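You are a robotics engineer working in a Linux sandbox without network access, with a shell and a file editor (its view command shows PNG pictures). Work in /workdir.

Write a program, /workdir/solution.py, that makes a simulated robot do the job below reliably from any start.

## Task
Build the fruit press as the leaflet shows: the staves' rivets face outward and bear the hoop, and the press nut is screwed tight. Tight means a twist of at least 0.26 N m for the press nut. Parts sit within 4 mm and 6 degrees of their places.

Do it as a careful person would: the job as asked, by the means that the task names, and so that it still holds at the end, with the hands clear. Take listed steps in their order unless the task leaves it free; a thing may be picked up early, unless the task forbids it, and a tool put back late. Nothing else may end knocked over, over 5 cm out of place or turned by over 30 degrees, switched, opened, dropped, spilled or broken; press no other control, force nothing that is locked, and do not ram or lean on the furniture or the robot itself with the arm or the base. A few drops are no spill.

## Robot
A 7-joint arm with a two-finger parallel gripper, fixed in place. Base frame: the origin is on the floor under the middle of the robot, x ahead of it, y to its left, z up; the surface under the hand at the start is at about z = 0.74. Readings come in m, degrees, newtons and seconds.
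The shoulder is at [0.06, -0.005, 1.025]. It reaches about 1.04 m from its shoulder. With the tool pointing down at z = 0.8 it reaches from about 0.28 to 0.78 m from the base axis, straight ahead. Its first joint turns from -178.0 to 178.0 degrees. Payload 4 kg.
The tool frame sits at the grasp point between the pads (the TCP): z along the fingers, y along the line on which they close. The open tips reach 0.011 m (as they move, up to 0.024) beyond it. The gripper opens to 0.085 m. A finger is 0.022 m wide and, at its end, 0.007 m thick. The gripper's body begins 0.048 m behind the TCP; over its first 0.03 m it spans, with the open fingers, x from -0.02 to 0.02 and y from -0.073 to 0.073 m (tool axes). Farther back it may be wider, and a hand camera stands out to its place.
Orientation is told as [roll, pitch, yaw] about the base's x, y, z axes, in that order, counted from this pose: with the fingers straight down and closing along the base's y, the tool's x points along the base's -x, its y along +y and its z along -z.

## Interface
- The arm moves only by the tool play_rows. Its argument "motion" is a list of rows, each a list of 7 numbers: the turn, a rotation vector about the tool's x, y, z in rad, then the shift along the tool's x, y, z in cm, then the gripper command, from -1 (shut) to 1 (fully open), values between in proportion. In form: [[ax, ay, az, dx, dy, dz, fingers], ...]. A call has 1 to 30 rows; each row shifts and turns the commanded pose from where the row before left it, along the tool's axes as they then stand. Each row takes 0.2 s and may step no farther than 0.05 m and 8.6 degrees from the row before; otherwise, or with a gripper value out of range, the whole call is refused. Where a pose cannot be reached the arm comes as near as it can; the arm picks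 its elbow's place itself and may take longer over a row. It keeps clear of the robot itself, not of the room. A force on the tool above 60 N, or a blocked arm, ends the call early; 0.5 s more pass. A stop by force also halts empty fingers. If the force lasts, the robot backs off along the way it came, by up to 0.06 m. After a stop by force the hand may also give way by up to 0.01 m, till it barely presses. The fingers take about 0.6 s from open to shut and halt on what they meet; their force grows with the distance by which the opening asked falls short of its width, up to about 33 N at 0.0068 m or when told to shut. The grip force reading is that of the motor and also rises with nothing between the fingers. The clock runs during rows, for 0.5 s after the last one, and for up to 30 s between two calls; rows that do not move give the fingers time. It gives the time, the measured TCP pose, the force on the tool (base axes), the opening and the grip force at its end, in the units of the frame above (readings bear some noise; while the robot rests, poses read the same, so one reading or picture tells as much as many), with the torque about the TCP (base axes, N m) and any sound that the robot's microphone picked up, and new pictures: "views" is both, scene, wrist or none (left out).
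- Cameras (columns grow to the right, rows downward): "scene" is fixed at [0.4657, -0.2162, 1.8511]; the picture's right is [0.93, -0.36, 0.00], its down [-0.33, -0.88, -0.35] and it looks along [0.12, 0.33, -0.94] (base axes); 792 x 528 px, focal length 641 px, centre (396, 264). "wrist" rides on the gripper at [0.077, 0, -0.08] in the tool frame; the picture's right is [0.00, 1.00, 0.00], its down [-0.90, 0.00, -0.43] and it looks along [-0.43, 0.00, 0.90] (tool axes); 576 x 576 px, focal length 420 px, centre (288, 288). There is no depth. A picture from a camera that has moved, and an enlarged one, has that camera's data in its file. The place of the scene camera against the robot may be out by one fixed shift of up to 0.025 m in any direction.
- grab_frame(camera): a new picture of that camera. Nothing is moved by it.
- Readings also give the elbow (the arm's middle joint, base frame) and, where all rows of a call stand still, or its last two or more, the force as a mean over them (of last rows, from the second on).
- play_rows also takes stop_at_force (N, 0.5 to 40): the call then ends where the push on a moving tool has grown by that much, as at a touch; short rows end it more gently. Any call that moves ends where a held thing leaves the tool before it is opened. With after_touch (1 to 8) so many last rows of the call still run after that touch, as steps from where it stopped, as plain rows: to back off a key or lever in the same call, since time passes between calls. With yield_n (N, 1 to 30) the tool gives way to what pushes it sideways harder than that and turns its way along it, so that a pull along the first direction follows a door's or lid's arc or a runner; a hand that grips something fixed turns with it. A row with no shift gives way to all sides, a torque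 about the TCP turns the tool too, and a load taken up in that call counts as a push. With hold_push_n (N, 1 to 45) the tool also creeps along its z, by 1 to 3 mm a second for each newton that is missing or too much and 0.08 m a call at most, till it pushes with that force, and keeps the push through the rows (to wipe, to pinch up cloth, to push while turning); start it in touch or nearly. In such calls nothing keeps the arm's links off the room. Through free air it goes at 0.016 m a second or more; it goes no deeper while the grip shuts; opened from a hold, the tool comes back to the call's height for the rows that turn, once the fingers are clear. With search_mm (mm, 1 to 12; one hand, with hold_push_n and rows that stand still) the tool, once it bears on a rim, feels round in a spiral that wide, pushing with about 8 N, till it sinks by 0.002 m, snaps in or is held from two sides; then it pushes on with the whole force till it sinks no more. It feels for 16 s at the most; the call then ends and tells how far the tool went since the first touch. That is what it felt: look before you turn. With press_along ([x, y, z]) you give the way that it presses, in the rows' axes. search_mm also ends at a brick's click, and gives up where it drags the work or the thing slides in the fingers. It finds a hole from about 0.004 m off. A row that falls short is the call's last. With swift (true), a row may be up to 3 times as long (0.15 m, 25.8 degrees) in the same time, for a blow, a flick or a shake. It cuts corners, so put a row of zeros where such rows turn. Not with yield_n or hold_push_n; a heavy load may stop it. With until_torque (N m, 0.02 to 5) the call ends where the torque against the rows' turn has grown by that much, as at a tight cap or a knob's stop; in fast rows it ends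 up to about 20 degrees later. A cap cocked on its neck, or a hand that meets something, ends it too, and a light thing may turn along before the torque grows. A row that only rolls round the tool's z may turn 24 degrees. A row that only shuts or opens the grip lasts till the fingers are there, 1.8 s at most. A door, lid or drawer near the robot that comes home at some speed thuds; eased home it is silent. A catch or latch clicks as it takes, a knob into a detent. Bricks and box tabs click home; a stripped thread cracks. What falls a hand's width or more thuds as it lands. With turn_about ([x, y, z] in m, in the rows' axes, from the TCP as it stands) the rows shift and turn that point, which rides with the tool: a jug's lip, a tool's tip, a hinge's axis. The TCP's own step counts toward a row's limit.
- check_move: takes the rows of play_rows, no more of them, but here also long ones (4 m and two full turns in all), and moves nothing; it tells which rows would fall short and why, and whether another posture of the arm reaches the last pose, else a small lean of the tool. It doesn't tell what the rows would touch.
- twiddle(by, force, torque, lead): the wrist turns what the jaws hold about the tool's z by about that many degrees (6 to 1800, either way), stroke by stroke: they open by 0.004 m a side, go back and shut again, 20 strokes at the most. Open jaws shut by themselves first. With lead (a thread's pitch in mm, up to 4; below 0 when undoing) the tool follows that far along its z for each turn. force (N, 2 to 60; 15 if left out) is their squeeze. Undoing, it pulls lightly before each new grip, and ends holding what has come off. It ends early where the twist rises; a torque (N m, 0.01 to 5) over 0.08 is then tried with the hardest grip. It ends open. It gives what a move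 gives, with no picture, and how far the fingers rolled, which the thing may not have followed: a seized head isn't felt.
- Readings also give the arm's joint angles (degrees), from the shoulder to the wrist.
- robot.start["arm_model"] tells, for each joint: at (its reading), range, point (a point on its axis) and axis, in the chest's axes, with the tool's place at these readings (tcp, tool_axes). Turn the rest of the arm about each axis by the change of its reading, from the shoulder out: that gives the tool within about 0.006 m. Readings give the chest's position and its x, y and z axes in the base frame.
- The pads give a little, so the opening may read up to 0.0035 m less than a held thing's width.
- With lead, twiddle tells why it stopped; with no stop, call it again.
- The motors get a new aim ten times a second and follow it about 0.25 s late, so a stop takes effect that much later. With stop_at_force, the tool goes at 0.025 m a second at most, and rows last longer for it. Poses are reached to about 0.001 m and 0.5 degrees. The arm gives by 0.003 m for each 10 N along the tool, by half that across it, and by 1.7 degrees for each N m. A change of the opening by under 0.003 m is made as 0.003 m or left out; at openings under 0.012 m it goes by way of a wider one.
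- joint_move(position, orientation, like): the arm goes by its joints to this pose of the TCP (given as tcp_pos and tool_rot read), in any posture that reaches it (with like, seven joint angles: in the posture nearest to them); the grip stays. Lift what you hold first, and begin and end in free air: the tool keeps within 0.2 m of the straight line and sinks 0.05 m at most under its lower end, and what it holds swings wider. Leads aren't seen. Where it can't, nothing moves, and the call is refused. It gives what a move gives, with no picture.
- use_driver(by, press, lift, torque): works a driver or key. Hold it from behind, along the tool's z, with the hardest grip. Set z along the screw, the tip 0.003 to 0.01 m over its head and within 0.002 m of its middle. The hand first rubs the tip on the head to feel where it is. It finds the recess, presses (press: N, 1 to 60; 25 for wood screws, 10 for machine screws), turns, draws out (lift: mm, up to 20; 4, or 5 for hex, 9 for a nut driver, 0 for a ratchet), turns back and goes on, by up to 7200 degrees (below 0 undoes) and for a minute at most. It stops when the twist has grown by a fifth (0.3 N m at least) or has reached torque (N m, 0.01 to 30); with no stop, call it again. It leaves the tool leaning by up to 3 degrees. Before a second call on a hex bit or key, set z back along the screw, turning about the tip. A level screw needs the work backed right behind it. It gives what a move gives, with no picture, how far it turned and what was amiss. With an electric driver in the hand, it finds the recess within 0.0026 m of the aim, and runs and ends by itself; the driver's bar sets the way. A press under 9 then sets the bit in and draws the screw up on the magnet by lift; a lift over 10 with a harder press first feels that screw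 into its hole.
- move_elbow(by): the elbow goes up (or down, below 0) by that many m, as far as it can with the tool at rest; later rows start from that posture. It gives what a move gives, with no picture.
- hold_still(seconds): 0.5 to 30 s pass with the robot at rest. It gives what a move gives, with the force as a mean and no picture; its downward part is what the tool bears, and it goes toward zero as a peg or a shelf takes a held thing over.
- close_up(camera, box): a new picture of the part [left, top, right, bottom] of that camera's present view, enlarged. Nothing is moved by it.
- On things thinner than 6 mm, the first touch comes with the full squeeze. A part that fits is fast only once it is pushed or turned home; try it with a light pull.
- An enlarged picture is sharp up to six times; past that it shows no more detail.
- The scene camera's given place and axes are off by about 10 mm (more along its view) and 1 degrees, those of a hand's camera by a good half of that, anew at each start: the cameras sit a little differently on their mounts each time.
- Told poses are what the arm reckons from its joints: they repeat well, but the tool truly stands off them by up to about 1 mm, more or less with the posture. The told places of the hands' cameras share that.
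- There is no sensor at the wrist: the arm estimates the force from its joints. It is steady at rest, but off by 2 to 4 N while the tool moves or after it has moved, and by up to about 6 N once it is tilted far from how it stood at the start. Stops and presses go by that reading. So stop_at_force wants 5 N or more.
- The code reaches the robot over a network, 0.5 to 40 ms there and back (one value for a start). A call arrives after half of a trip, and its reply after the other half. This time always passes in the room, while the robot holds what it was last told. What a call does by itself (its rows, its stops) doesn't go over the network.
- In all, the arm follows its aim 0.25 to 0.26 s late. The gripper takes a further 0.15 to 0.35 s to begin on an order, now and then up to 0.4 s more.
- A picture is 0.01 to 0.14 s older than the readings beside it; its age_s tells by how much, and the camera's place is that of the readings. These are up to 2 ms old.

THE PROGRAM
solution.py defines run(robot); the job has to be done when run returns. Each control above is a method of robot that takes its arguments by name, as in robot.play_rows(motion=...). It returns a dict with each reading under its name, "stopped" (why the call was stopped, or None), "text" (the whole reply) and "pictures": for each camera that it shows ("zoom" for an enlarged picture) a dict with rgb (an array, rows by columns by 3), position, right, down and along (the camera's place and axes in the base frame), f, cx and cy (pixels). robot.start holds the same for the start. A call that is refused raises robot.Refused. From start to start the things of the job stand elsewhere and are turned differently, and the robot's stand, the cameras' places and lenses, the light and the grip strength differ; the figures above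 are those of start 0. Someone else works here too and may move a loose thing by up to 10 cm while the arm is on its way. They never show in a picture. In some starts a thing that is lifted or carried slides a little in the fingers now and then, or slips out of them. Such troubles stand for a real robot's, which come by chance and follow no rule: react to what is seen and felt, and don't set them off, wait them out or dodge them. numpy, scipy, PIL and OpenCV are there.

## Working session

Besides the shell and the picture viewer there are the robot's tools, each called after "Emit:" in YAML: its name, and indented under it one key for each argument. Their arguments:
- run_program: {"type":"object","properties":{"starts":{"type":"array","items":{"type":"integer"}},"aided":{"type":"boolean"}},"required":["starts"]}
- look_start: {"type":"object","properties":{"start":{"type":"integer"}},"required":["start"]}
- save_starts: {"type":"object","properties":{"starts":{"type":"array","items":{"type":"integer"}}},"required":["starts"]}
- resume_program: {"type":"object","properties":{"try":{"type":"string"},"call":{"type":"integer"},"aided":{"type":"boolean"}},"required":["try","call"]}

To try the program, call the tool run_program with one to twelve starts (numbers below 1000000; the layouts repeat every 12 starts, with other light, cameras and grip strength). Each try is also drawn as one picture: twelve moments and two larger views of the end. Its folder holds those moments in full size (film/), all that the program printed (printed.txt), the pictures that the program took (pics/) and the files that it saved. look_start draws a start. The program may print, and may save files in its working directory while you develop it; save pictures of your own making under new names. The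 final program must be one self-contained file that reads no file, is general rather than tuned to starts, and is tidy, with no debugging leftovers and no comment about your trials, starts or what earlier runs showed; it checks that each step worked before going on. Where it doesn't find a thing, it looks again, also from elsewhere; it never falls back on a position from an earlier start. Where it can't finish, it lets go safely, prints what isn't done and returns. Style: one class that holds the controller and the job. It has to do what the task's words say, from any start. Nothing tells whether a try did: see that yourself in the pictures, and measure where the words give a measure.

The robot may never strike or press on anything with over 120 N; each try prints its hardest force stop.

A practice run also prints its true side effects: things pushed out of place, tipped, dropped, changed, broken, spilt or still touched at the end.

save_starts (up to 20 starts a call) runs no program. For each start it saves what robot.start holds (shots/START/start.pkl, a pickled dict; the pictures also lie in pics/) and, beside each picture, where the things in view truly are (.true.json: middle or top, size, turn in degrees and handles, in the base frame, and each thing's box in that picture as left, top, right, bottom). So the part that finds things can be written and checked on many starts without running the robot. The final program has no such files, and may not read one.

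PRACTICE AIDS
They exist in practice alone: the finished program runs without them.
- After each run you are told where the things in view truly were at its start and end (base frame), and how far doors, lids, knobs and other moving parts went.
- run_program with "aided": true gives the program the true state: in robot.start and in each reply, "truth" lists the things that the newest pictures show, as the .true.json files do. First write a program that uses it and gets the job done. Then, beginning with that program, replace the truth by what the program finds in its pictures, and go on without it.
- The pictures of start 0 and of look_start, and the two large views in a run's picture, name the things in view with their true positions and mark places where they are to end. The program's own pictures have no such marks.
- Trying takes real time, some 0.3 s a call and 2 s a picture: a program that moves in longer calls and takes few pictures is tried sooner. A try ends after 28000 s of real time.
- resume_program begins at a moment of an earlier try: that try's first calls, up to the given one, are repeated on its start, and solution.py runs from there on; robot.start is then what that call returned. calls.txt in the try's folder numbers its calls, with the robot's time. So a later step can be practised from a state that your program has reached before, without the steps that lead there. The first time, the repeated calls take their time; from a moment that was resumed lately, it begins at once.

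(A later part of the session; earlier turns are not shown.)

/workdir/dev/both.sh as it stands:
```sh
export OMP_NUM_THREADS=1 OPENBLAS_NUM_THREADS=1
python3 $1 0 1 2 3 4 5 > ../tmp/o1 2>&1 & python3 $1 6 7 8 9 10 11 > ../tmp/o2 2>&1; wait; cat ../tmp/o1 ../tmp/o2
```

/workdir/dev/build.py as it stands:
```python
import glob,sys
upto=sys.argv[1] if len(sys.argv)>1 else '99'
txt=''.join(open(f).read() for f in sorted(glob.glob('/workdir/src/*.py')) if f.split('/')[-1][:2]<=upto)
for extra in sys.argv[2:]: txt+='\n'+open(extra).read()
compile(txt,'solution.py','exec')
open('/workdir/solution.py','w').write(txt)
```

```bash
cd /workdir; cat src/36_parts.py
```

```text
def board_tint(views, press):
    """The log colour of the bare grey board."""
    spots = apply(press, [(x, y, BOARD) for x in steps(0.42, 0.02) for y in steps(0.14, 0.02) if np.hypot(x, y) > 0.13])
    seen = [(view, project(view, spots)[0]) for view in views]
    return np.median(np.concatenate([sample(view.light, pixels[in_sight(view, pixels)]) for view, pixels in seen]), 0)


def in_sight(view, pixels, margin=2):
    return within(view, pixels, margin) & (sample(hand_mask(view), pixels) > 0)


def showing(views, point, most=12):
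    """The views that have the point in sight, the sharpest first."""
    scales = []
    for view in views:
        pixel, depth = project(view, point[None])
        scales.append((view.f / depth * in_sight(view, pixel, 10))[0])
    return [views[k] for k in np.argsort(scales)[::-1][:most] if scales[k] > 0]


def finish_mask(view, finish):
    """Where a view shows this finish."""
    if finish not in view.maps:
        red, green, blue = np.moveaxis(cv2.GaussianBlur(view.light, (0, 0), 0.8) - view.grey, 2, 0)
        warm, yellow = red - green, green - blue
        if finish == 'dotted':
            grey = view.light.mean(2)
            size = int(view.f * 0.017) // 2 * 2 + 1
            strokes = [np.ones((1, size)), np.ones((size, 1)), np.eye(size - 2), np.eye(size - 2)[::-1]]
            pit = np.min([cv2.morphologyEx(grey, cv2.MORPH_BLACKHAT, k.astype(np.uint8)) for k in strokes], 0)
            dots = (pit > 0.1) & (pit >= cv2.dilate(pit, np.ones((3, 3), np.uint8))) & (warm < 0.36)
            mask = cv2.boxFilter(dots.astype(np.float32), -1, (3 * size, 3 * size), normalize=False) > 2.5
        else:
            mask = {'pale wood': (warm > 0.12) & (warm < 0.45) & (yellow > 0.17) & (green > -1.15),
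                    'brown wood': (warm > 0.24) & (warm < 0.56) & (yellow > 0.14) & (green < -0.1),
                    'wood': (warm > 0.1) & (yellow > 0.1), 'red': warm > 0.44,
                    'iron': (np.abs(warm) < 0.17) & (np.abs(yellow) < 0.17) & (green < -0.3),
                    'brass': (warm > 0.06) & (warm < 0.36) & (yellow > 0.22)}[finish]
        view.maps[finish] = mask.astype(np.uint8)
    return view.maps[finish]


def likeness(finish, views, points, blockers=None, trust=0.0):
    """For each row of points, the share of their sightings that show this finish."""
    total, count = np.full(len(points), float(trust)), np.full(len(points), 1e-3 + trust)
    for view in views:
        rows = np.flatnonzero(within(view, project(view, points.mean(1))[0], -60))
        pixels = project(view, points[rows])[0]
        seen = in_sight(view, pixels)
        if blockers is not None:
            seen[seen] = ~hidden(points[rows][seen], view.eye[:3, 3], blockers)
        total[rows] += (sample(finish_mask(view, finish), pixels) * seen).sum(1)
        count[rows] += seen.sum(1)
    return total / count


def segments(view, press):
    """The straight edges of a view that lie over the table: the rays to their ends and the normals of their planes."""
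    if 'segments' not in view.maps:
        found = cv2.createLineSegmentDetector(cv2.LSD_REFINE_STD, 0.8, 0.6, 1.0).detect(np.ascontiguousarray(view.rgb[..., 0]))[0]
        ends = np.zeros((0, 2, 2)) if found is None else found.reshape(-1, 2, 2).astype(float)
        middles, along = ends.mean(1), ends[:, 1] - ends[:, 0]
        spots = on_level(view, middles, press[2, 3] + BOARD)
        length = np.linalg.norm(along, axis=1) * project(view, spots)[1] / view.f
        local = apply(inv(press), spots)
        keep = (length > 0.013) & (sample(hand_mask(view), middles) > 0) & (np.abs(local[:, :2] - (0, 0.07)) < (0.75, 0.36)).all(1)
        across = unit(along[:, ::-1] * (1, -1)) * 2.5
        sides = sample(view.light, np.stack([middles + across, middles - across]))
        keep &= (sides[..., 0] - sides[..., 2]).max(0) > 0.35
        ends = rays(view, ends[keep])
        view.maps['segments'] = ends, unit(np.cross(ends[:, 0], ends[:, 1]))
    return view.maps['segments']


def crossings(a, b, press):
    """The lines in space, as pairs of ends, that an edge of the view a and one of the view b may both show."""
    (ends_a, planes_a), (ends_b, planes_b) = segments(a, press), segments(b, press)
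    from_a, from_b = a.eye[:3, 3], b.eye[:3, 3]
    depths = (planes_b @ (from_b - from_a)) / (ends_a @ planes_b.T + 1e-12)
    heights = from_a[2] + depths * ends_a[..., 2:] - press[2, 3]
    fine = ((heights > TABLE - 12 * MM) & (heights < 0.1)).all(1) & (np.abs(planes_a @ planes_b.T) < 0.96)
    i, j = np.nonzero(fine)
    line = from_a + depths[i, :, j][..., None] * ends_a[i]
    other = from_b + ends_b[j] * ((planes_a[i] @ (from_a - from_b))[:, None] / (dot(ends_b[j], planes_a[i, None]) + 1e-12))[..., None]
    length, way = np.linalg.norm(line[:, 1] - line[:, 0], axis=1), unit(line[:, 1] - line[:, 0])
    low, high = np.sort(dot(other - line[:, :1], way[:, None]), 1).T
    shared, whole = np.minimum(high, length) - np.maximum(low, 0), np.maximum(high, length) - np.minimum(low, 0)
    keep = (shared > 0.014) & (shared > 0.55 * whole) & (whole < 0.12)
    span = np.c_[np.minimum(low, 0), np.maximum(high, length)]
    return (line[:, :1] + span[..., None] * way[:, None])[keep]


def mean_support(views, points, tangents, tolerance, facing=None):
    """Edge support over all views for each row of points; facing(eye) tells which of them can be seen from there."""
    total, count = np.zeros(len(points)), np.full(len(points), 0.8 * points.shape[1])
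    for view in views:
        rows = np.flatnonzero(within(view, project(view, points.mean(1))[0], -30))
        if len(rows):
            value, seen = support(view, points[rows], tangents[rows], tolerance)
            weight = seen if facing is None else seen * facing(view.eye[:3, 3], rows)
            total[rows] += (value * weight).sum(1)
            count[rows] += weight.sum(1)
    return total / count


def lines_in_space(views, press, known, most):
    """The best supported straight edges that are not those of the known shapes."""
    lines = np.concatenate([np.zeros((0, 2, 3))] + [crossings(a, b, press) for a, b in itertools.combinations(views, 2)])
    if not len(lines):
        return []
    way, length = unit(lines[:, 1] - lines[:, 0]), np.linalg.norm(lines[:, 1] - lines[:, 0], axis=1)
    points = lines[:, :1] + (lines[:, 1:] - lines[:, :1]) * np.linspace(0.08, 0.92, 5)[:, None]
    apart_from_known = cKDTree(known.cloud).query(points, distance_upper_bound=4.5 * MM)[0]
    keep = np.isinf(apart_from_known).mean(1) > 0.3
    lines, way, length, points = lines[keep], way[keep], length[keep], points[keep]
    worth = mean_support(views, points, np.broadcast_to(way[:, None], points.shape), 0.8 * MM)
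    worth = worth * (worth > 0.17) * np.sqrt(length)
    chosen = []
    while len(chosen) < most and len(worth) and worth.max() > 0:
        k = np.argmax(worth)
        chosen.append(lines[k])
        offset = lines - lines[k].mean(0)
        along = offset @ way[k]
        beside = np.linalg.norm(offset - along[..., None] * way[k], axis=2).max(1)
        worth[(beside < 4 * MM) & (np.abs(along.mean(1)) < 0.5 * length[k] + 0.25 * length)] = 0
    return chosen


def box_support(views, centres, axes, half, tolerance):
    """Edge support of many boxes of one size; the rows of axes are each box's own axes."""
    spots, ways, faces = [], [], []
    for k, i, j in itertools.product(range(3), (-1, 1), (-1, 1)):
        n1, n2 = i * np.eye(3)[(k + 1) % 3], j * np.eye(3)[(k + 2) % 3]
        count = int(np.clip(round(half[k] / 0.011), 1, 4))
        for along in (np.arange(count) + 0.5) / count * 2 - 1:
            spots.append((n1 + n2) * (half - 0.4 * MM) + np.eye(3)[k] * half * along)
            ways.append(np.eye(3)[k])
            faces.append((n1, n2))
    spots, faces = np.array(spots), np.array(faces)

    def facing(eye, rows):
        look = unit((axes[rows] @ (eye - centres[rows])[..., None])[..., 0])
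        return np.maximum(look @ faces[:, 0].T, look @ faces[:, 1].T) > 0.15

    return mean_support(views, centres[:, None] + spots @ axes, np.array(ways) @ axes, tolerance, facing)


def boxes_on(line, half, edges, press):
    """Centres and axes of the boxes above the ground that have the line as part of an edge along one of the given axes."""
    way, length = unit(line[1] - line[0]), np.linalg.norm(line[1] - line[0])
    level = unit(np.cross(way, Z if abs(way[2]) < 0.9 else X))
    centres, axes = [np.zeros((0, 3))], [np.zeros((0, 3, 3))]
    for k in edges:
        spare = 2 * half[k] - length
        if -8 * MM < spare < 1.45 * half[k]:
            slides = np.linspace(-spare / 2, spare / 2, 1 if spare < 5 * MM else 2 if spare < 12 * MM else 4)
            roll, hand, slide = (g.reshape(-1, 1) for g in np.meshgrid(np.arange(24) * np.pi / 12, (-1, 1), slides))
            first = level * np.cos(roll) + np.cross(way, level) * np.sin(roll)
            second = np.cross(way, first)
            centres.append(line.mean(0) + way * slide + first * half[(k + 1) % 3] + hand * second * half[(k + 2) % 3])
            axes.append(np.roll(np.stack([np.broadcast_to(way, first.shape), first, second], 1), k, 1))
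    centres, axes = np.concatenate(centres), np.concatenate(axes)
    tips = centres[:, None] + (np.array(list(itertools.product((-1, 1), repeat=3))) * half) @ axes
    lowest = np.where(apply(inv(press), tips)[..., 1] > TABLE_FRONT, tips[..., 2] - press[2, 3] - TABLE, 0).min(1)
    keep = (lowest > -5 * MM) & (lowest < 0.085) & (centres[:, 2] > ground(press, centres))
    return centres[keep], axes[keep]


def peaks(places, scores, radius, most):
    """Indices of the best scores, no two of them from places nearer than the radius, and not too many from one spot."""
    scores, chosen = scores.copy(), []
    while len(chosen) < most and len(scores) and scores.max() > 0:
        chosen.append(np.argmax(scores))
        away = np.linalg.norm(places - places[chosen[-1]], axis=1)
        scores *= (away >= radius) * np.where(away < 0.035, 0.88, 1.0)
    return chosen


def box_guesses(kind, lines, views, press, most):
    """Likely poses of staves or blocks along the lines."""
    half = SHAPES[kind].boxes[0, 12:] + 0.7 * MM
    options = [boxes_on(line, half, (2,) if kind == 'stave' else (0, 1, 2), press) for line in lines]
    centres, axes = (np.concatenate(column) for column in zip((np.zeros((0, 3)), np.zeros((0, 3, 3))), *options))
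    alike = likeness(FINISHES[kind], views, centres[:, None] + CORES[kind] @ axes)
    centres, axes, alike = centres[alike > 0.4], axes[alike > 0.4], alike[alike > 0.4]
    scores = box_support(views, centres, axes, half, 1.0 * MM) * alike
    return [pose(centres[k], axes[k].T) for k in peaks(centres, scores * (scores > 0.1), 5 * MM, most)]


def climb(s, T, views, blockers, tilt, reach):
    """Improves the pose of a shape by trying many small changes, ever finer."""
    chance = np.random.default_rng(0)
    for share in (1.0, 0.7, 0.45, 0.3, 0.2):
        twists = chance.uniform(-1, 1, (300, 6)) * share * np.array([tilt, tilt, tilt, reach, reach, 1.5 * reach])
        twists[0], twists[1:60, :3] = 0, 0
        T, _ = best_of(s, T, views, twists, max(1.0 * MM, 0.45 * share * reach), blockers)
    return T


def round_guesses(kind, cells, views, press, blockers, most):
    """Likely poses of a round part that stands or lies on one of the cells."""
    s = SHAPES[kind]
    body = shape(wire=s.wire[:len(s.wire) - len(MARKS.get(kind, shape()).wire)], rods=s.rods[:1], drums=s.drums[:2])
    cells = np.c_[cells[:, :2], ground(press, cells)]
    cells = cells[likeness(FINISHES[kind], views, cells[:, None] + CORES[kind][:4] * (1, 1, 0) + 0.012 * Z) > 0.28]
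    lying = np.arange(12) * np.pi / 12 if kind == 'drain tube' else []
    options = []
    for R, extra in itertools.product([np.eye(4)] + [turn(Z, a) @ turn(Y, np.pi / 2) for a in lying], (0, 0.008, 0.017)):
        here = placed(body, R)
        points, tangents, _ = outline(here, 9.0 * Z)
        keep = np.flatnonzero(~hidden(points, 9.0 * Z, here))
        keep = keep[np.linspace(0, len(keep) - 1, 20).astype(int)]
        centres = cells + (extra - apply(R, s.cloud)[:, 2].min()) * Z
        scores = mean_support(views, centres[:, None] + points[keep], np.broadcast_to(tangents[keep], (len(cells), 20, 3)), 2 * MM)
        best = np.argsort(-scores)[:300]
        scores = scores[best] * likeness(FINISHES[kind], views, centres[best, None] + apply(R, CORES[kind]))
        options += [(scores[k], shift(*centres[best[k]]) @ R) for k in peaks(centres[best], scores, 0.02, most)]
    guesses = []
    for k in peaks(np.array([T[:3, 3] for _, T in options]), np.array([score for score, _ in options]), 0.012, most):
        T = options[k][1]
        near = showing(views, T[:3, 3], 9)
        if kind != 'press nut':
            T = climb(body, T, near, blockers, min(0.45, 0.013 / np.linalg.norm(body.wire[:, :3], axis=1).max()), 0.006)
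        if kind in MARKS:
            spins = np.c_[np.outer(rad(np.arange(0, 180, 2.5)), T[:3, 2]), np.zeros((72, 3))]
            T, _ = best_of(MARKS[kind], T, near, spins, (2.5 if kind == 'press nut' else 1.2) * MM)
        if kind == 'press nut':
            T = climb(MARKS[kind], T, near, blockers, 0.2, 0.008) @ shift(z=NUT_BAR)
            rolls = [T @ turn(X, a) @ shift(z=-NUT_BAR) for a in np.arange(24) * np.pi / 12]
            guesses += sorted(rolls, key=lambda T: -rate(body, T, near, twist_grid(), 1.5 * MM)[0])[:3]
        else:
            guesses.append(T)
    return guesses


def body_of(kind):
    """A part as far as it can be fitted without knowing which end of it is which."""
    return SLAT if kind == 'stave' else SHAPES[kind]


def edge_credit(kind, T, views, blockers, trust=0.0):
    """How well the edges in the views bear out a part at this pose, from 0 to 1; trust is the credit if none is in sight.

    Either end of a stave counts for much."""
    here = placed(only(body_of(kind), 'wire', 'rods', 'balls', 'boxes', 'drums'), T)
    pulls = [edge_pulls(here, view, 0.8 * MM, blockers) for view in views]
    points, _, misses, clear = (np.concatenate(column) for column in zip(*pulls))
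    values = np.minimum(clear / 0.45, 1) * np.exp(-0.5 * (misses / (0.7 * MM)) ** 2)
    total = (values.sum() + 12 * trust) / (len(values) + 12)
    if kind == 'stave':
        along = (points - T[:3, 3]) @ T[:3, 2]
        ends = [(values[end].sum() + 5 * total) / (end.sum() + 6) for end in (along > 0.0535, along < -0.0535)]
        total = 0.5 * total + 0.3 * min(ends) + 0.2 * max(ends)
    return total


def credit(kind, T, views, blockers):
    """The same, if the colour is right too."""
    return edge_credit(kind, T, views, blockers) * min(1.0, likeness(FINISHES[kind], views, apply(T, CORES[kind])[None], blockers)[0] / 0.8)


def neighbours_of(T, views, blockers):
    """Other poses of a stave that share edges with this one: slid along its length, or across by one side."""
    ends = shape(wire=SLAT.wire[np.abs(SLAT.wire[:, 5]) < 0.5], boxes=SLAT.boxes)
    slid, _ = best_of(ends, T, views, np.c_[np.zeros((61, 3)), np.outer(steps(0.045, 0.0015), T[:3, 2])], 0.8 * MM, blockers)
    rolls = [slid @ shift(x) @ turn(Z, a) @ shift(-x) for x in (-0.015, 0.015) for a in rad([-14, 14])]
    return [slid, slid @ shift(y=0.007), slid @ shift(y=-0.007)] + rolls


def gap_between(kind, T, solids):
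    """From a part to the nearest of the solids; below zero where they overlap."""
    points = apply(T, body_of(kind).cloud)
    far = np.linalg.norm(solids.boxes[:, :3] - T[:3, 3], axis=1) - np.linalg.norm(solids.boxes[:, 12:], axis=1)
    near = shape(boxes=solids.boxes[far < 0.11], drums=solids.drums)
    return distances(points, near).min()


# The ways round that a stave may be, for all that its outline tells.
FLIPS = [np.eye(4), turn(Z, np.pi), turn(X, np.pi), turn(Y, np.pi)]


def rivet_places(T, beyond=MM, along=0.0):
    return np.array([apply(T @ flip, RIVET + beyond * Y + along * Z) for flip in FLIPS])


def read_rivet(stave, views, known):
    """Adds up what the views show for and against each way round of a stave, and turns its pose the likeliest way.

    A rivet is a dark grey spot between light flanks."""
    spots = np.array([rivet_places(stave.T, MM, along * MM) for along in (0, 9, -9, 13, -13)])
    solids, signs = join(only(known, 'boxes', 'drums'), placed(only(SLAT, 'boxes'), stave.T)), stave.signs.copy()
    for view in views:
        pixels, depth = project(view, spots)
        colours = sample(view.light, pixels) - view.grey
        (red, green, _), flanks = colours[0].T, np.maximum(colours[1:3], colours[3:]).min(0)
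        dark = np.minimum((-0.5 - green) / 0.25, (0.2 - red + green) / 0.1)
        distinct = np.clip(np.minimum((flanks[:, 1] - green - 0.25) / 0.35, (flanks[:, 0] + 0.4) / 0.15), 0, 1)
        seen = in_sight(view, pixels[0]) & ~hidden(spots[0], view.eye[:3, 3], solids, -1.5 * MM)
        signs += seen * np.clip(0.3 / depth[0], 1, 1.5) * np.clip(dark, -1.5, distinct)
    gaps = distances(rivet_places(stave.T, 3 * MM), known)
    best = np.argmax(signs + 0.4 * (np.abs(gaps) < 1.5 * MM) - np.clip(-gaps / MM - 1.5, 0, 1.2) + [0.1, 0, 0, 0])
    stave.T, stave.signs = stave.T @ FLIPS[best], np.clip(signs[np.arange(4) ^ best], -5, 5)
    stave.sure = signs[best] > max(2.5 + stave.signs[1:].max(), -0.5)


def candidate(kind, T, views, known, reaches=(2.5, 1.5, 1.0, 0.8)):
    """A part fitted to the views from the pose T."""
    near = showing(views, T[:3, 3]) or views
    T, _ = fit(body_of(kind), T, near, reaches, known)
    return Record(kind=kind, T=T, views=near, credit=credit(kind, T, near, known), signs=np.zeros(4), sure=kind != 'stave',
                  fitted=False, inspected=False, moves=0, setbacks=0, searches=0)


def guided(kind, T):
    """Whether a part at this pose in the press's frame is in a rack's slot or on the spindle or pegs."""
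    guides = np.array({'stave': RACK_SLOTS, 'block': [(0, 32), (0, -32)], 'hoop': np.zeros((0, 2))}.get(kind, [(0, 0)])) * MM
    foot = T[:2, 3] - T[:2, 2] * np.sign(T[2, 2]) * 0.047 * (kind == 'stave')
    return abs(T[2, 2]) > 0.98 and np.linalg.norm(guides - foot, axis=1).min(initial=1) < 6 * MM


def detect(views, press, known, wanted, centre, reach, hints=(), least_credit=0.38):
    """The parts that the views show within reach (along, across the board) of the centre, at most so many of each kind.

    known: the shapes that are not looked for; hints: parts as they were last known, which may have moved only a little."""
    middle = apply(inv(press), centre)
    cells = apply(press, [(middle[0] + x, middle[1] + y, 0) for x in steps(reach[0], 0.004) for y in steps(reach[1], 0.004)])
    lines = lines_in_space(views, press, known, 260) if wanted.get('stave') or wanted.get('block') else []
    options, found = [], []
    for hint in hints:
        near = showing(views, hint.T[:3, 3], 8)
        starts = [hint.T] + [climb(body_of(hint.kind), shift(z=z) @ hint.T, near, known, 0.2, 0.008) for z in (-0.012, 0, 0.012)]
        options += [candidate(hint.kind, T, views, known) for T in starts]
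    for kind, count in wanted.items():
        if count and kind in ('stave', 'block'):
            guesses = box_guesses(kind, lines, views, press, 24 + 10 * count)
        else:
            guesses = round_guesses(kind, cells, views, press, known, 5) if count else []
        options += [candidate(kind, T, views, known) for T in guesses]

    def worth(o):
        place, gap = apply(inv(press), o.T[:3, 3]), gap_between(o.kind, o.T, known)
        if (np.abs(place - middle)[:2] > reach).any() or place[1] < TABLE_FRONT or len(o.views) < 2:
            return 0
        if gap < -2.8 * MM and not guided(o.kind, inv(press) @ o.T):
            return 0
        if o.kind in ('stave', 'block') and distances(apply(o.T, CORES[o.kind]), known).mean() < -MM:
            return 0
        return o.credit * (wanted[o.kind] > sum(p.kind == o.kind for p in found)) * np.interp(gap, (3 * MM, 12 * MM), (1, 0.65))

    while options:
        values = [worth(o) for o in options]
        best = options[int(np.argmax(values))]
        options = [o for o, value in zip(options, values) if value and o is not best]
        for _ in range(2 if best.kind == 'stave' else 0):
            best = max([best] + [candidate('stave', T, views, known) for T in neighbours_of(best.T, best.views, known)], key=worth)
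        if worth(best) < least_credit:
            break
        found.append(best)
        known = join(known, placed(body_of(best.kind), best.T))
        for o in options:
            if apart(o.T, best.T)[0] < 0.13 and worth(o):
                o.credit = credit(o.kind, o.T, o.views, known)
    for part in found:
        if part.kind == 'stave':
            read_rivet(part, part.views, known)
    return found


def backdrop(views, press):
    """Walls round whatever large thing stands on the table behind the board, such as the leaflet."""
    spots = apply(press, np.stack(np.meshgrid(steps(0.8, 0.01), 0.33 + steps(0.15, 0.01), [TABLE], indexing='ij'), -1)[:, :, 0])
    bare = likeness('pale wood', views, spots.reshape(-1, 1, 3)).reshape(spots.shape[:2]) > 0.4
    taken = cv2.morphologyEx((~bare).astype(np.uint8), cv2.MORPH_CLOSE, np.ones((3, 3), np.uint8))
    taken = cv2.morphologyEx(taken, cv2.MORPH_OPEN, np.ones((11, 9), np.uint8), borderType=cv2.BORDER_CONSTANT, borderValue=0)
    taken = cv2.dilate(taken, np.ones((3, 3), np.uint8))
    walls = spots[taken > cv2.erode(taken, np.ones((3, 3), np.uint8), borderType=cv2.BORDER_CONSTANT, borderValue=0)]
    return shape(cloud=np.concatenate([walls + z * Z for z in np.arange(0.005, 0.31, 0.015)] + [spots[::2, ::2][taken[::2, ::2] > 0] + 0.3 * Z]))
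```

```bash
cd /workdir; cat runs/02[1-4]_*/log.txt | grep TROUBLE | sed 's/TROUBLE [0-9]* //' | sort | uniq -c | sort -rn; for d in runs/02[2-4]_*; do echo $d $(grep -c MOVE $d/log.txt) $(grep -c '^CHECKPOINT' $d/log.txt) $(grep ' end ' $d/log.txt | cut -c1-130); done; grep -h 'fall\|short' runs/02[2-4]*/log.txt | cut -c1-220 | head -20
```

```text
     89 RuntimeError('a pose is out of reach')
     31 RuntimeError('the stave is not where it was')
     18 TypeError("unsupported operand type(s) for -: 'float' and 'NoneType'")
     16 RuntimeError('the stave has slid too far in the fingers')
     15 RuntimeError('the stave does not go in')
      7 RuntimeError('the stave has slipped out of the fingers')
      5 RuntimeError('the fingers did not close on the stave as they should')
      3 RuntimeError('the plate has slipped out of the fingers')
      2 RuntimeError('the block is not where it was')
      1 RuntimeError('the fingers did not close on the plate as they should')
      1 RuntimeError('the fingers did not close on the hoop as they should')
      1 RuntimeError('the block has slipped out of the fingers')
      1 RuntimeError('the block has slid too far in the fingers')
runs/022_start12 0 1 CHECKPOINT 18 end clock 18.4 real 14 cpu 4 rss 178 {'play': 4, 'hold': 3, 'grab': 3}
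runs/022_start13 49 77 CHECKPOINT 1811 end clock 2498.2 real 2863 cpu 312 rss 566 {'play': 1938, 'hold': 295, 'grab': 232, 'clos': 3}
runs/022_start16 70 144 CHECKPOINT 2711 end clock 3844.3 real 4393 cpu 369 rss 576 {'play': 3299, 'hold': 408, 'grab': 308, 'clos': 3}
runs/022_start18 0 1 CHECKPOINT 18 end clock 17.0 real 14 cpu 4 rss 179 {'play': 4, 'hold': 2, 'grab': 3}
runs/022_start22 79 150 CHECKPOINT 2965 end clock 4211.6 real 4490 cpu 367 rss 582 {'play': 3325, 'hold': 421, 'grab': 321, 'clos': 3}
runs/022_start23 0 1 CHECKPOINT 18 end clock 18.3 real 15 cpu 4 rss 179 {'play': 4, 'hold': 3, 'grab': 3}
runs/023_start24 35 46 CHECKPOINT 1171 end clock 1717.1 real 1909 cpu 331 rss 588 {'play': 1085, 'hold': 169, 'grab': 150, 'clos': 4}
runs/023_start25 47 84 CHECKPOINT 1582 end clock 2378.8 real 2921 cpu 275 rss 580 {'play': 2018, 'hold': 238, 'grab': 162, 'clos': 4}
runs/023_start28 37 66 CHECKPOINT 1327 end clock 2006.0 real 2306 cpu 178 rss 555 {'play': 1728, 'hold': 170, 'grab': 134, 'clos': 4}
runs/023_start30 36 76 CHECKPOINT 1397 end clock 2055.9 real 2434 cpu 208 rss 573 {'play': 1859, 'hold': 178, 'grab': 133, 'clos': 4}
runs/023_start34 35 65 CHECKPOINT 1259 end clock 1900.9 real 2138 cpu 172 rss 591 {'play': 1663, 'hold': 168, 'grab': 124, 'clos': 4}
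runs/023_start35 36 50 CHECKPOINT 1206 end clock 1873.8 real 2117 cpu 367 rss 550 {'play': 1267, 'hold': 187, 'grab': 155, 'clos': 4}
runs/024_start29 60 103 CHECKPOINT 1655 end clock 2679.8 real 3119 cpu 449 rss 558 {'play': 2158, 'hold': 273, 'grab': 180, 'clos': 4}
runs/024_start32 33 60 CHECKPOINT 1313 end clock 1967.6 real 2428 cpu 154 rss 558 {'play': 1783, 'hold': 172, 'grab': 126, 'clos': 3}
runs/024_start33 44 79 CHECKPOINT 1516 end clock 2257.2 real 2708 cpu 194 rss 577 {'play': 1972, 'hold': 199, 'grab': 155, 'clos': 4}
runs/024_start36 37 64 CHECKPOINT 1277 end clock 1934.4 real 2332 cpu 164 rss 610 {'play': 1744, 'hold': 155, 'grab': 138, 'clos': 4}
runs/024_start47 34 62 CHECKPOINT 1239 end clock 1811.5 real 2274 cpu 147 rss 559 {'play': 1735, 'hold': 188, 'grab': 121, 'clos': 3}
```

```bash
cd /workdir; grep -c 'out of reach' runs/02[1-4]_*/log.txt | grep -v ':0'; awk 'length>140{print FILENAME":"FNR": "length}' src/*.py | wc -l; awk 'length>130{print FILENAME":"FNR": "length}' src/*.py | wc -l; awk 'length>120{print FILENAME":"FNR": "length}' src/*.py | wc -l;  awk 'length>140{print FILENAME":"FNR": "$0}' src/*.py; python3 dev/build.py 99; python3 - <<'EOT'
import ast,re
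t=open('/workdir/solution.py').read();tree=ast.parse(t)
names=[]
for n in ast.walk(tree):
    if isinstance(n,ast.FunctionDef): names.append(n.name)
for n in tree.body:
    if isinstance(n,ast.Assign):
        names+=[m.id for x in n.targets for m in ast.walk(x) if isinstance(m,ast.Name)]
print([n for n in set(names) if len(re.findall(r'\b'+n+r'\b',t))<2])
for f in ast.walk(tree):
    if isinstance(f,ast.FunctionDef):
        st={m.id for m in ast.walk(f) if isinstance(m,ast.Name) and isinstance(m.ctx,ast.Store)}|{a.arg for a in f.args.args}
        ld={m.id for m in ast.walk(f) if isinstance(m,ast.Name) and isinstance(m.ctx,ast.Load)}
        if st-ld-{'_','self'}: print(f.name,st-ld-{'_'})
EOT
```

```text
runs/021_start10/log.txt:89
31
52
119
src/25_things.py:24:              shape(cloud=join(border(rectangle(0, 0, 860, 330), -58, step=4), edge((-700, -209, -69), (700, -209, -69), Z, -Y)).wire[:, :3]),
src/25_things.py:27:              ring_of(only(join(cuboid((-12, 12), (92, 114), (-58, -50), 1), cuboid((-12, 12), (70, 92), (-58, -30), 1)), 'boxes', 'cloud'), 3),
src/25_things.py:42:     'block': join(cuboid((-27, 27), (-11, 11), (-18, 18), 0.9, 4), *[rim(3.6, up * 18, up, 0, 1.5, (x, 0)) for x in (-15, 15) for up in (-1, 1)]),
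src/30_vision.py:78:         out |= np.maximum(np.maximum((-b - root) / a, np.minimum(t0, t1)), 0) < np.minimum(np.minimum((-b + root) / a, np.maximum(t0, t1)), 1)
src/32_search.py:61:             value, seen = support(view, (points[keep] - T[:3, 3]) @ turns + T[:3, 3] + twists[:, None, 3:], tangents[keep] @ turns, tolerance)
src/36_parts.py:379:     return shape(cloud=np.concatenate([walls + z * Z for z in np.arange(0.005, 0.31, 0.015)] + [spots[::2, ::2][taken[::2, ::2] > 0] + 0.3 * Z]))
src/45_grasps.py:93:     return Record(poses=np.reshape([r[0] for r in rows], (-1, 4, 4)), widths=[r[1] for r in rows], costs=np.reshape([r[2] for r in rows], (-1, len(DEPTHS))))
src/45_grasps.py:127:             rows.append((inv(T) @ G @ shift(0, across.min() + np.ptp(across) / 2, -fingertip(width)), width, np.where(below > 2.4 * MM, costs, np.inf)))
src/45_grasps.py:185: # Height of each part's middle when it is set down in the press (the nut on the start of the thread), and the height at which its underside first meets what guides it.
src/50_class.py:218:             gains = [(np.exp(-have) * (1 - np.exp(-w))).sum() / (1 + 0.12 * min(effort(q, p) for p in postures_so_far)) for _, q, w in options]
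src/50_class.py:251:             options = [self.viewpoint(centre, d, back + rad(azimuth), rad(slant - less), rad(roll)) for d in (0.36, 0.41) for less in (0, 12)]
src/50_class.py:275:         points = apply(self.press, [(x, y, BOARD) for x in steps(0.55, 0.05) for y in steps(0.25, 0.05) + 0.04 if x < 0.05 or (y < 0.2 and round(x / 0.05) % 2)])
src/50_class.py:322:         hints = self.missing + [Record(kind=p.kind, T=T) for p in self.missing if p.kind == self.due() != 'stave' for T in self.seats(p.kind)]
src/55_plan.py:21:         return [placed(PRESS, self.press)] + [placed(SHAPES[p.kind], p.T) for p in self.parts if p is not part and apart(p.T, part.T)[0] < reach]
src/55_plan.py:52:                 site = self.site(kind, shift(z=drop) @ T @ turn(Z, PLATE_LEAD * (kind == 'plate')), cloud, 'press', entry=entry - drop, drop=drop)
src/55_plan.py:53:                 sites += [Record(**{**vars(site), 'T': site.T @ R, 'cost': 0.3 * (R[2, 2] * part.T[2, 2] < -0.5)}) for R in likenesses(kind)]
src/55_plan.py:76:             awkward = np.abs(np.linalg.norm(spots[:, :2], axis=1) - 0.56) / 0.2 + 3 * np.exp(-room / 0.025) + (spots[:, 2] < self.press[2, 3] + BOARD) * 0.3
src/55_plan.py:78:                 sites.append(self.site(kind, pose(spots[i] + Z * (underside(kind, R) + 3 * MM)) @ R, cloud, 'flat', 0.5 * awkward[i], drop=3 * MM))
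src/55_plan.py:127:         view = Record(eye=tool @ self.mount, f=self.focal * 288, centre=np.full(2, 288), size=np.full(2, 576), hand=placed(hand_in_view(width), tool))
src/55_plan.py:128:         fitted = join(placed(only(RING, 'drums'), self.press), *[placed(only(SHAPES[p.kind], 'boxes'), p.T) for p in self.parts if p.fitted])
src/55_plan.py:144:         bounds = np.array([least + self.rough_costs(source, grasps.poses) + self.rough_costs(t, grasps.poses) for t in targets]).reshape(-1, len(least))
src/55_plan.py:195:         trees = {level: [cKDTree(cloud[cloud[:, 2] > self.press[2, 3] + level + above, :2]) for above in (3 * MM, 25 * MM)] for level in (TABLE, BOARD)}
src/55_plan.py:215:                     options.append(Record(gain=crowding(part.T) - crowding(after) - 0.7 * count * PUSH_STEP, line=(*spot[:2], round(top, 3), *way),
src/55_plan.py:236:             if site and (self.transfer(site, spots, 4.5) or self.transfer(site, spots, 4.0, grasps=rough_grasps(part.kind, push.after, NARROW_GRASP))):
src/60_act.py:10:         return part.sure and any(apart(part.T, T)[0] < 3.2 * MM and min(apart(part.T, T @ R)[1] for R in likenesses(part.kind, 120)) < rad(5.3)
src/60_act.py:28:         give = (0.05,) * 3 + (0.002,) * 3 if part.views else (0.006, 0.006, 0.02) + ((3e-4, 3e-4, 6e-4) if self.in_press(part) else (8e-4, 8e-4, 2e-4))
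src/60_act.py:36:             best = max([best] + [(credit_there - 0.04, T) for credit_there, T in map(settled, self.strayings(part))], key=lambda pair: pair[0])
src/60_act.py:134:         blockers = join(placed(SHAPES[held.kind], view.tool @ held.in_hand), *[placed(SHAPES[p.kind], p.T) for p in self.parts if not p.fitted and p is not held])
src/60_act.py:136:         return fit(placed(guides, shift(*-mouth)), shift(*mouth), [view], (1.5, 1.0, 0.7), blockers, give, 1e-6)[0] @ shift(*-mouth) @ site.T
src/70_job.py:17:         self.look_round(np.r_[place[:2], min(place[2], ground(self.press, place) + 0.04)], 0.03 + 0.08 * part.searches, 3 + 3 * part.searches)
src/70_job.py:22:         others = [(np.linalg.norm(spots - p.T[:3, 3], axis=1).min(), i) for i, p in enumerate(self.parts) if not p.fitted and p.moves < 3 and not any(p is q for q in parts)]
['__init__', 'lean']
red_places {'blue'}
```

```bash
cd /workdir; rm -rf tmp/src_bak6; cp -r src tmp/src_bak6; python3 -m black --version 2>&1 | tail -1; cd dev; (sh both.sh p1.py > ../tmp/p1_before.txt 2>&1); cut -c1-200 ../tmp/p1_before.txt; cat d5.py; cd ..; awk 'length>120{print substr(FILENAME,5,2)":"FNR}' src/*.py | tr '\n' ' '
```

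```text
python3.13: No module named black
0 33 89s #13 stave>flat c5.5 w30 g4 l25/26S 5s | #10 stave>flat ROUGH c3.3 w46 g7 l20/20 12s
1 31 60s #12 stave>rack c4.2 w30 g7 l40/45 3s | #17 push [-66.  36.   0.] l20 7s
2 31 53s #15 stave>rack c4.4 w30 g7 l17/60S 2s | #6 stave>rack c4.0 w9 g7 l30/60 1s
3 30 55s 
4 30 62s #15 push [44. 26.  0.] l20 4s | #15 stave>flat c4.3 w30 g4 l26/26 4s
5 31 67s #15 stave>flat c4.5 w30 g7 l50/41 6s | #11 stave>flat c5.9 w7 g7 l39/0 5s | #17 push [ 21. -46.  -0.] l40 8s | #17 stave>flat ROUGH c6.3 w30 g4 l50/50 3s
6 35 106s #10 stave>flat c4.5 w30 g4 l35/34 4s | #5 push [-13.   8.   0.] l20 11s | #9 block>flat ROUGH c3.1 w54 g7 l20/20 9s
7 26 38s #10 stave>flat c4.5 w30 g4 l45/45S 3s
8 29 53s #14 stave>flat ROUGH c3.6 w32 g7 l20/20 5s | #17 push [-25.  22.   0.] l20 5s | #17 stave>flat c4.1 w30 g4 l0/0 4s
9 32 68s #15 stave>flat ROUGH c2.9 w36 g7 l0/0 5s | #16 stave>flat ROUGH c4.1 w44 g7 l35/35 4s
10 28 46s #14 stave>flat ROUGH c3.6 w36 g4 l20/20 3s
11 31 61s #13 push [ 39. 142.  -0.] l40 5s
from lib import *
load('50')
for s in map(int,sys.argv[1:]):
    d=dataset(s);W=placed(PRESS,d.press);grey=board_tint(d.views,d.press)
    for v in d.views:v.grey=grey
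    t=time.time();F=detect(d.views,d.press,W,COUNTS,apply(d.press,(0,.06,0)),(.62,.28));out=[]
    sc=make_view(d.scene,camera_pose(d.scene));sc.grey=board_tint([sc],d.press);back=backdrop(d.views+[sc],d.press)
    pickle.dump([{k:v for k,v in vars(p).items() if k!='views'} for p in F],open(f'/workdir/data/f{s}.pkl','wb'));pickle.dump(back.cloud,open(f'/workdir/data/b{s}.pkl','wb'))
    tr=truths(d)
    for p in F:
        c=apply(p.T,(0,.003,0)) if p.kind=='stave' else p.T[:3,3]
        e,th=min([(np.linalg.norm(c-c_),th) for k,c_,th in tr if k==p.kind]+[(1,None)],key=lambda x:x[0])
        if p.kind=='stave':
            dt=np.degrees(lean(p.T[:3,2]))-th['tilt']
            out.append(f'{p.credit:.2f}'+('' if p.sure else '?')+('' if e<.0022 and abs(dt)<2.5 else f'!!{e*1000:.0f}/{dt:.0f}'))
        elif e>.0025 and e!=1: out.append(f'{p.kind[:2]}!!{e*1000:.0f}')
    print(s,f'{time.time()-t:.0f}s',len(F),' '.join(out),flush=True)
20:57 20:83 25:18 25:23 25:24 25:26 25:27 25:40 25:42 25:47 25:58 25:81 25:84 30:78 32:61 32:71 32:85 32:108 32:120 36:62 36:68 36:86 36:110 36:151 36:210 36:216 36:244 36:261 36:267 36:312 36:318 36:326 36:328 36:333 36:350 36:357 36:373 36:376 36:379 40:17 40:56 45:16 45:20 45:27 45:29 45:37 45:57 45:89 45:93 45:126 45:127 45:132 45:163 45:166 45:185 45:222 45:225 45:233 45:241 50:42 50:75 50:81 50:94 50:128 50:156 50:209 50:218 50:234 50:250 50:251 50:275 50:314 50:322 50:325 55:21 55:25 55:52 55:53 55:61 55:67 55:76 55:78 55:86 55:118 55:127 55:128 55:132 55:136 55:144 55:156 55:159 55:181 55:190 55:195 55:213 55:215 55:236 55:248 55:253 55:255 55:257 55:274 60:5 60:10 60:14 60:19 60:28 60:36 60:53 60:55 60:58 60:131 60:134 60:136 60:145 70:17 70:22 70:23 70:44 
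```

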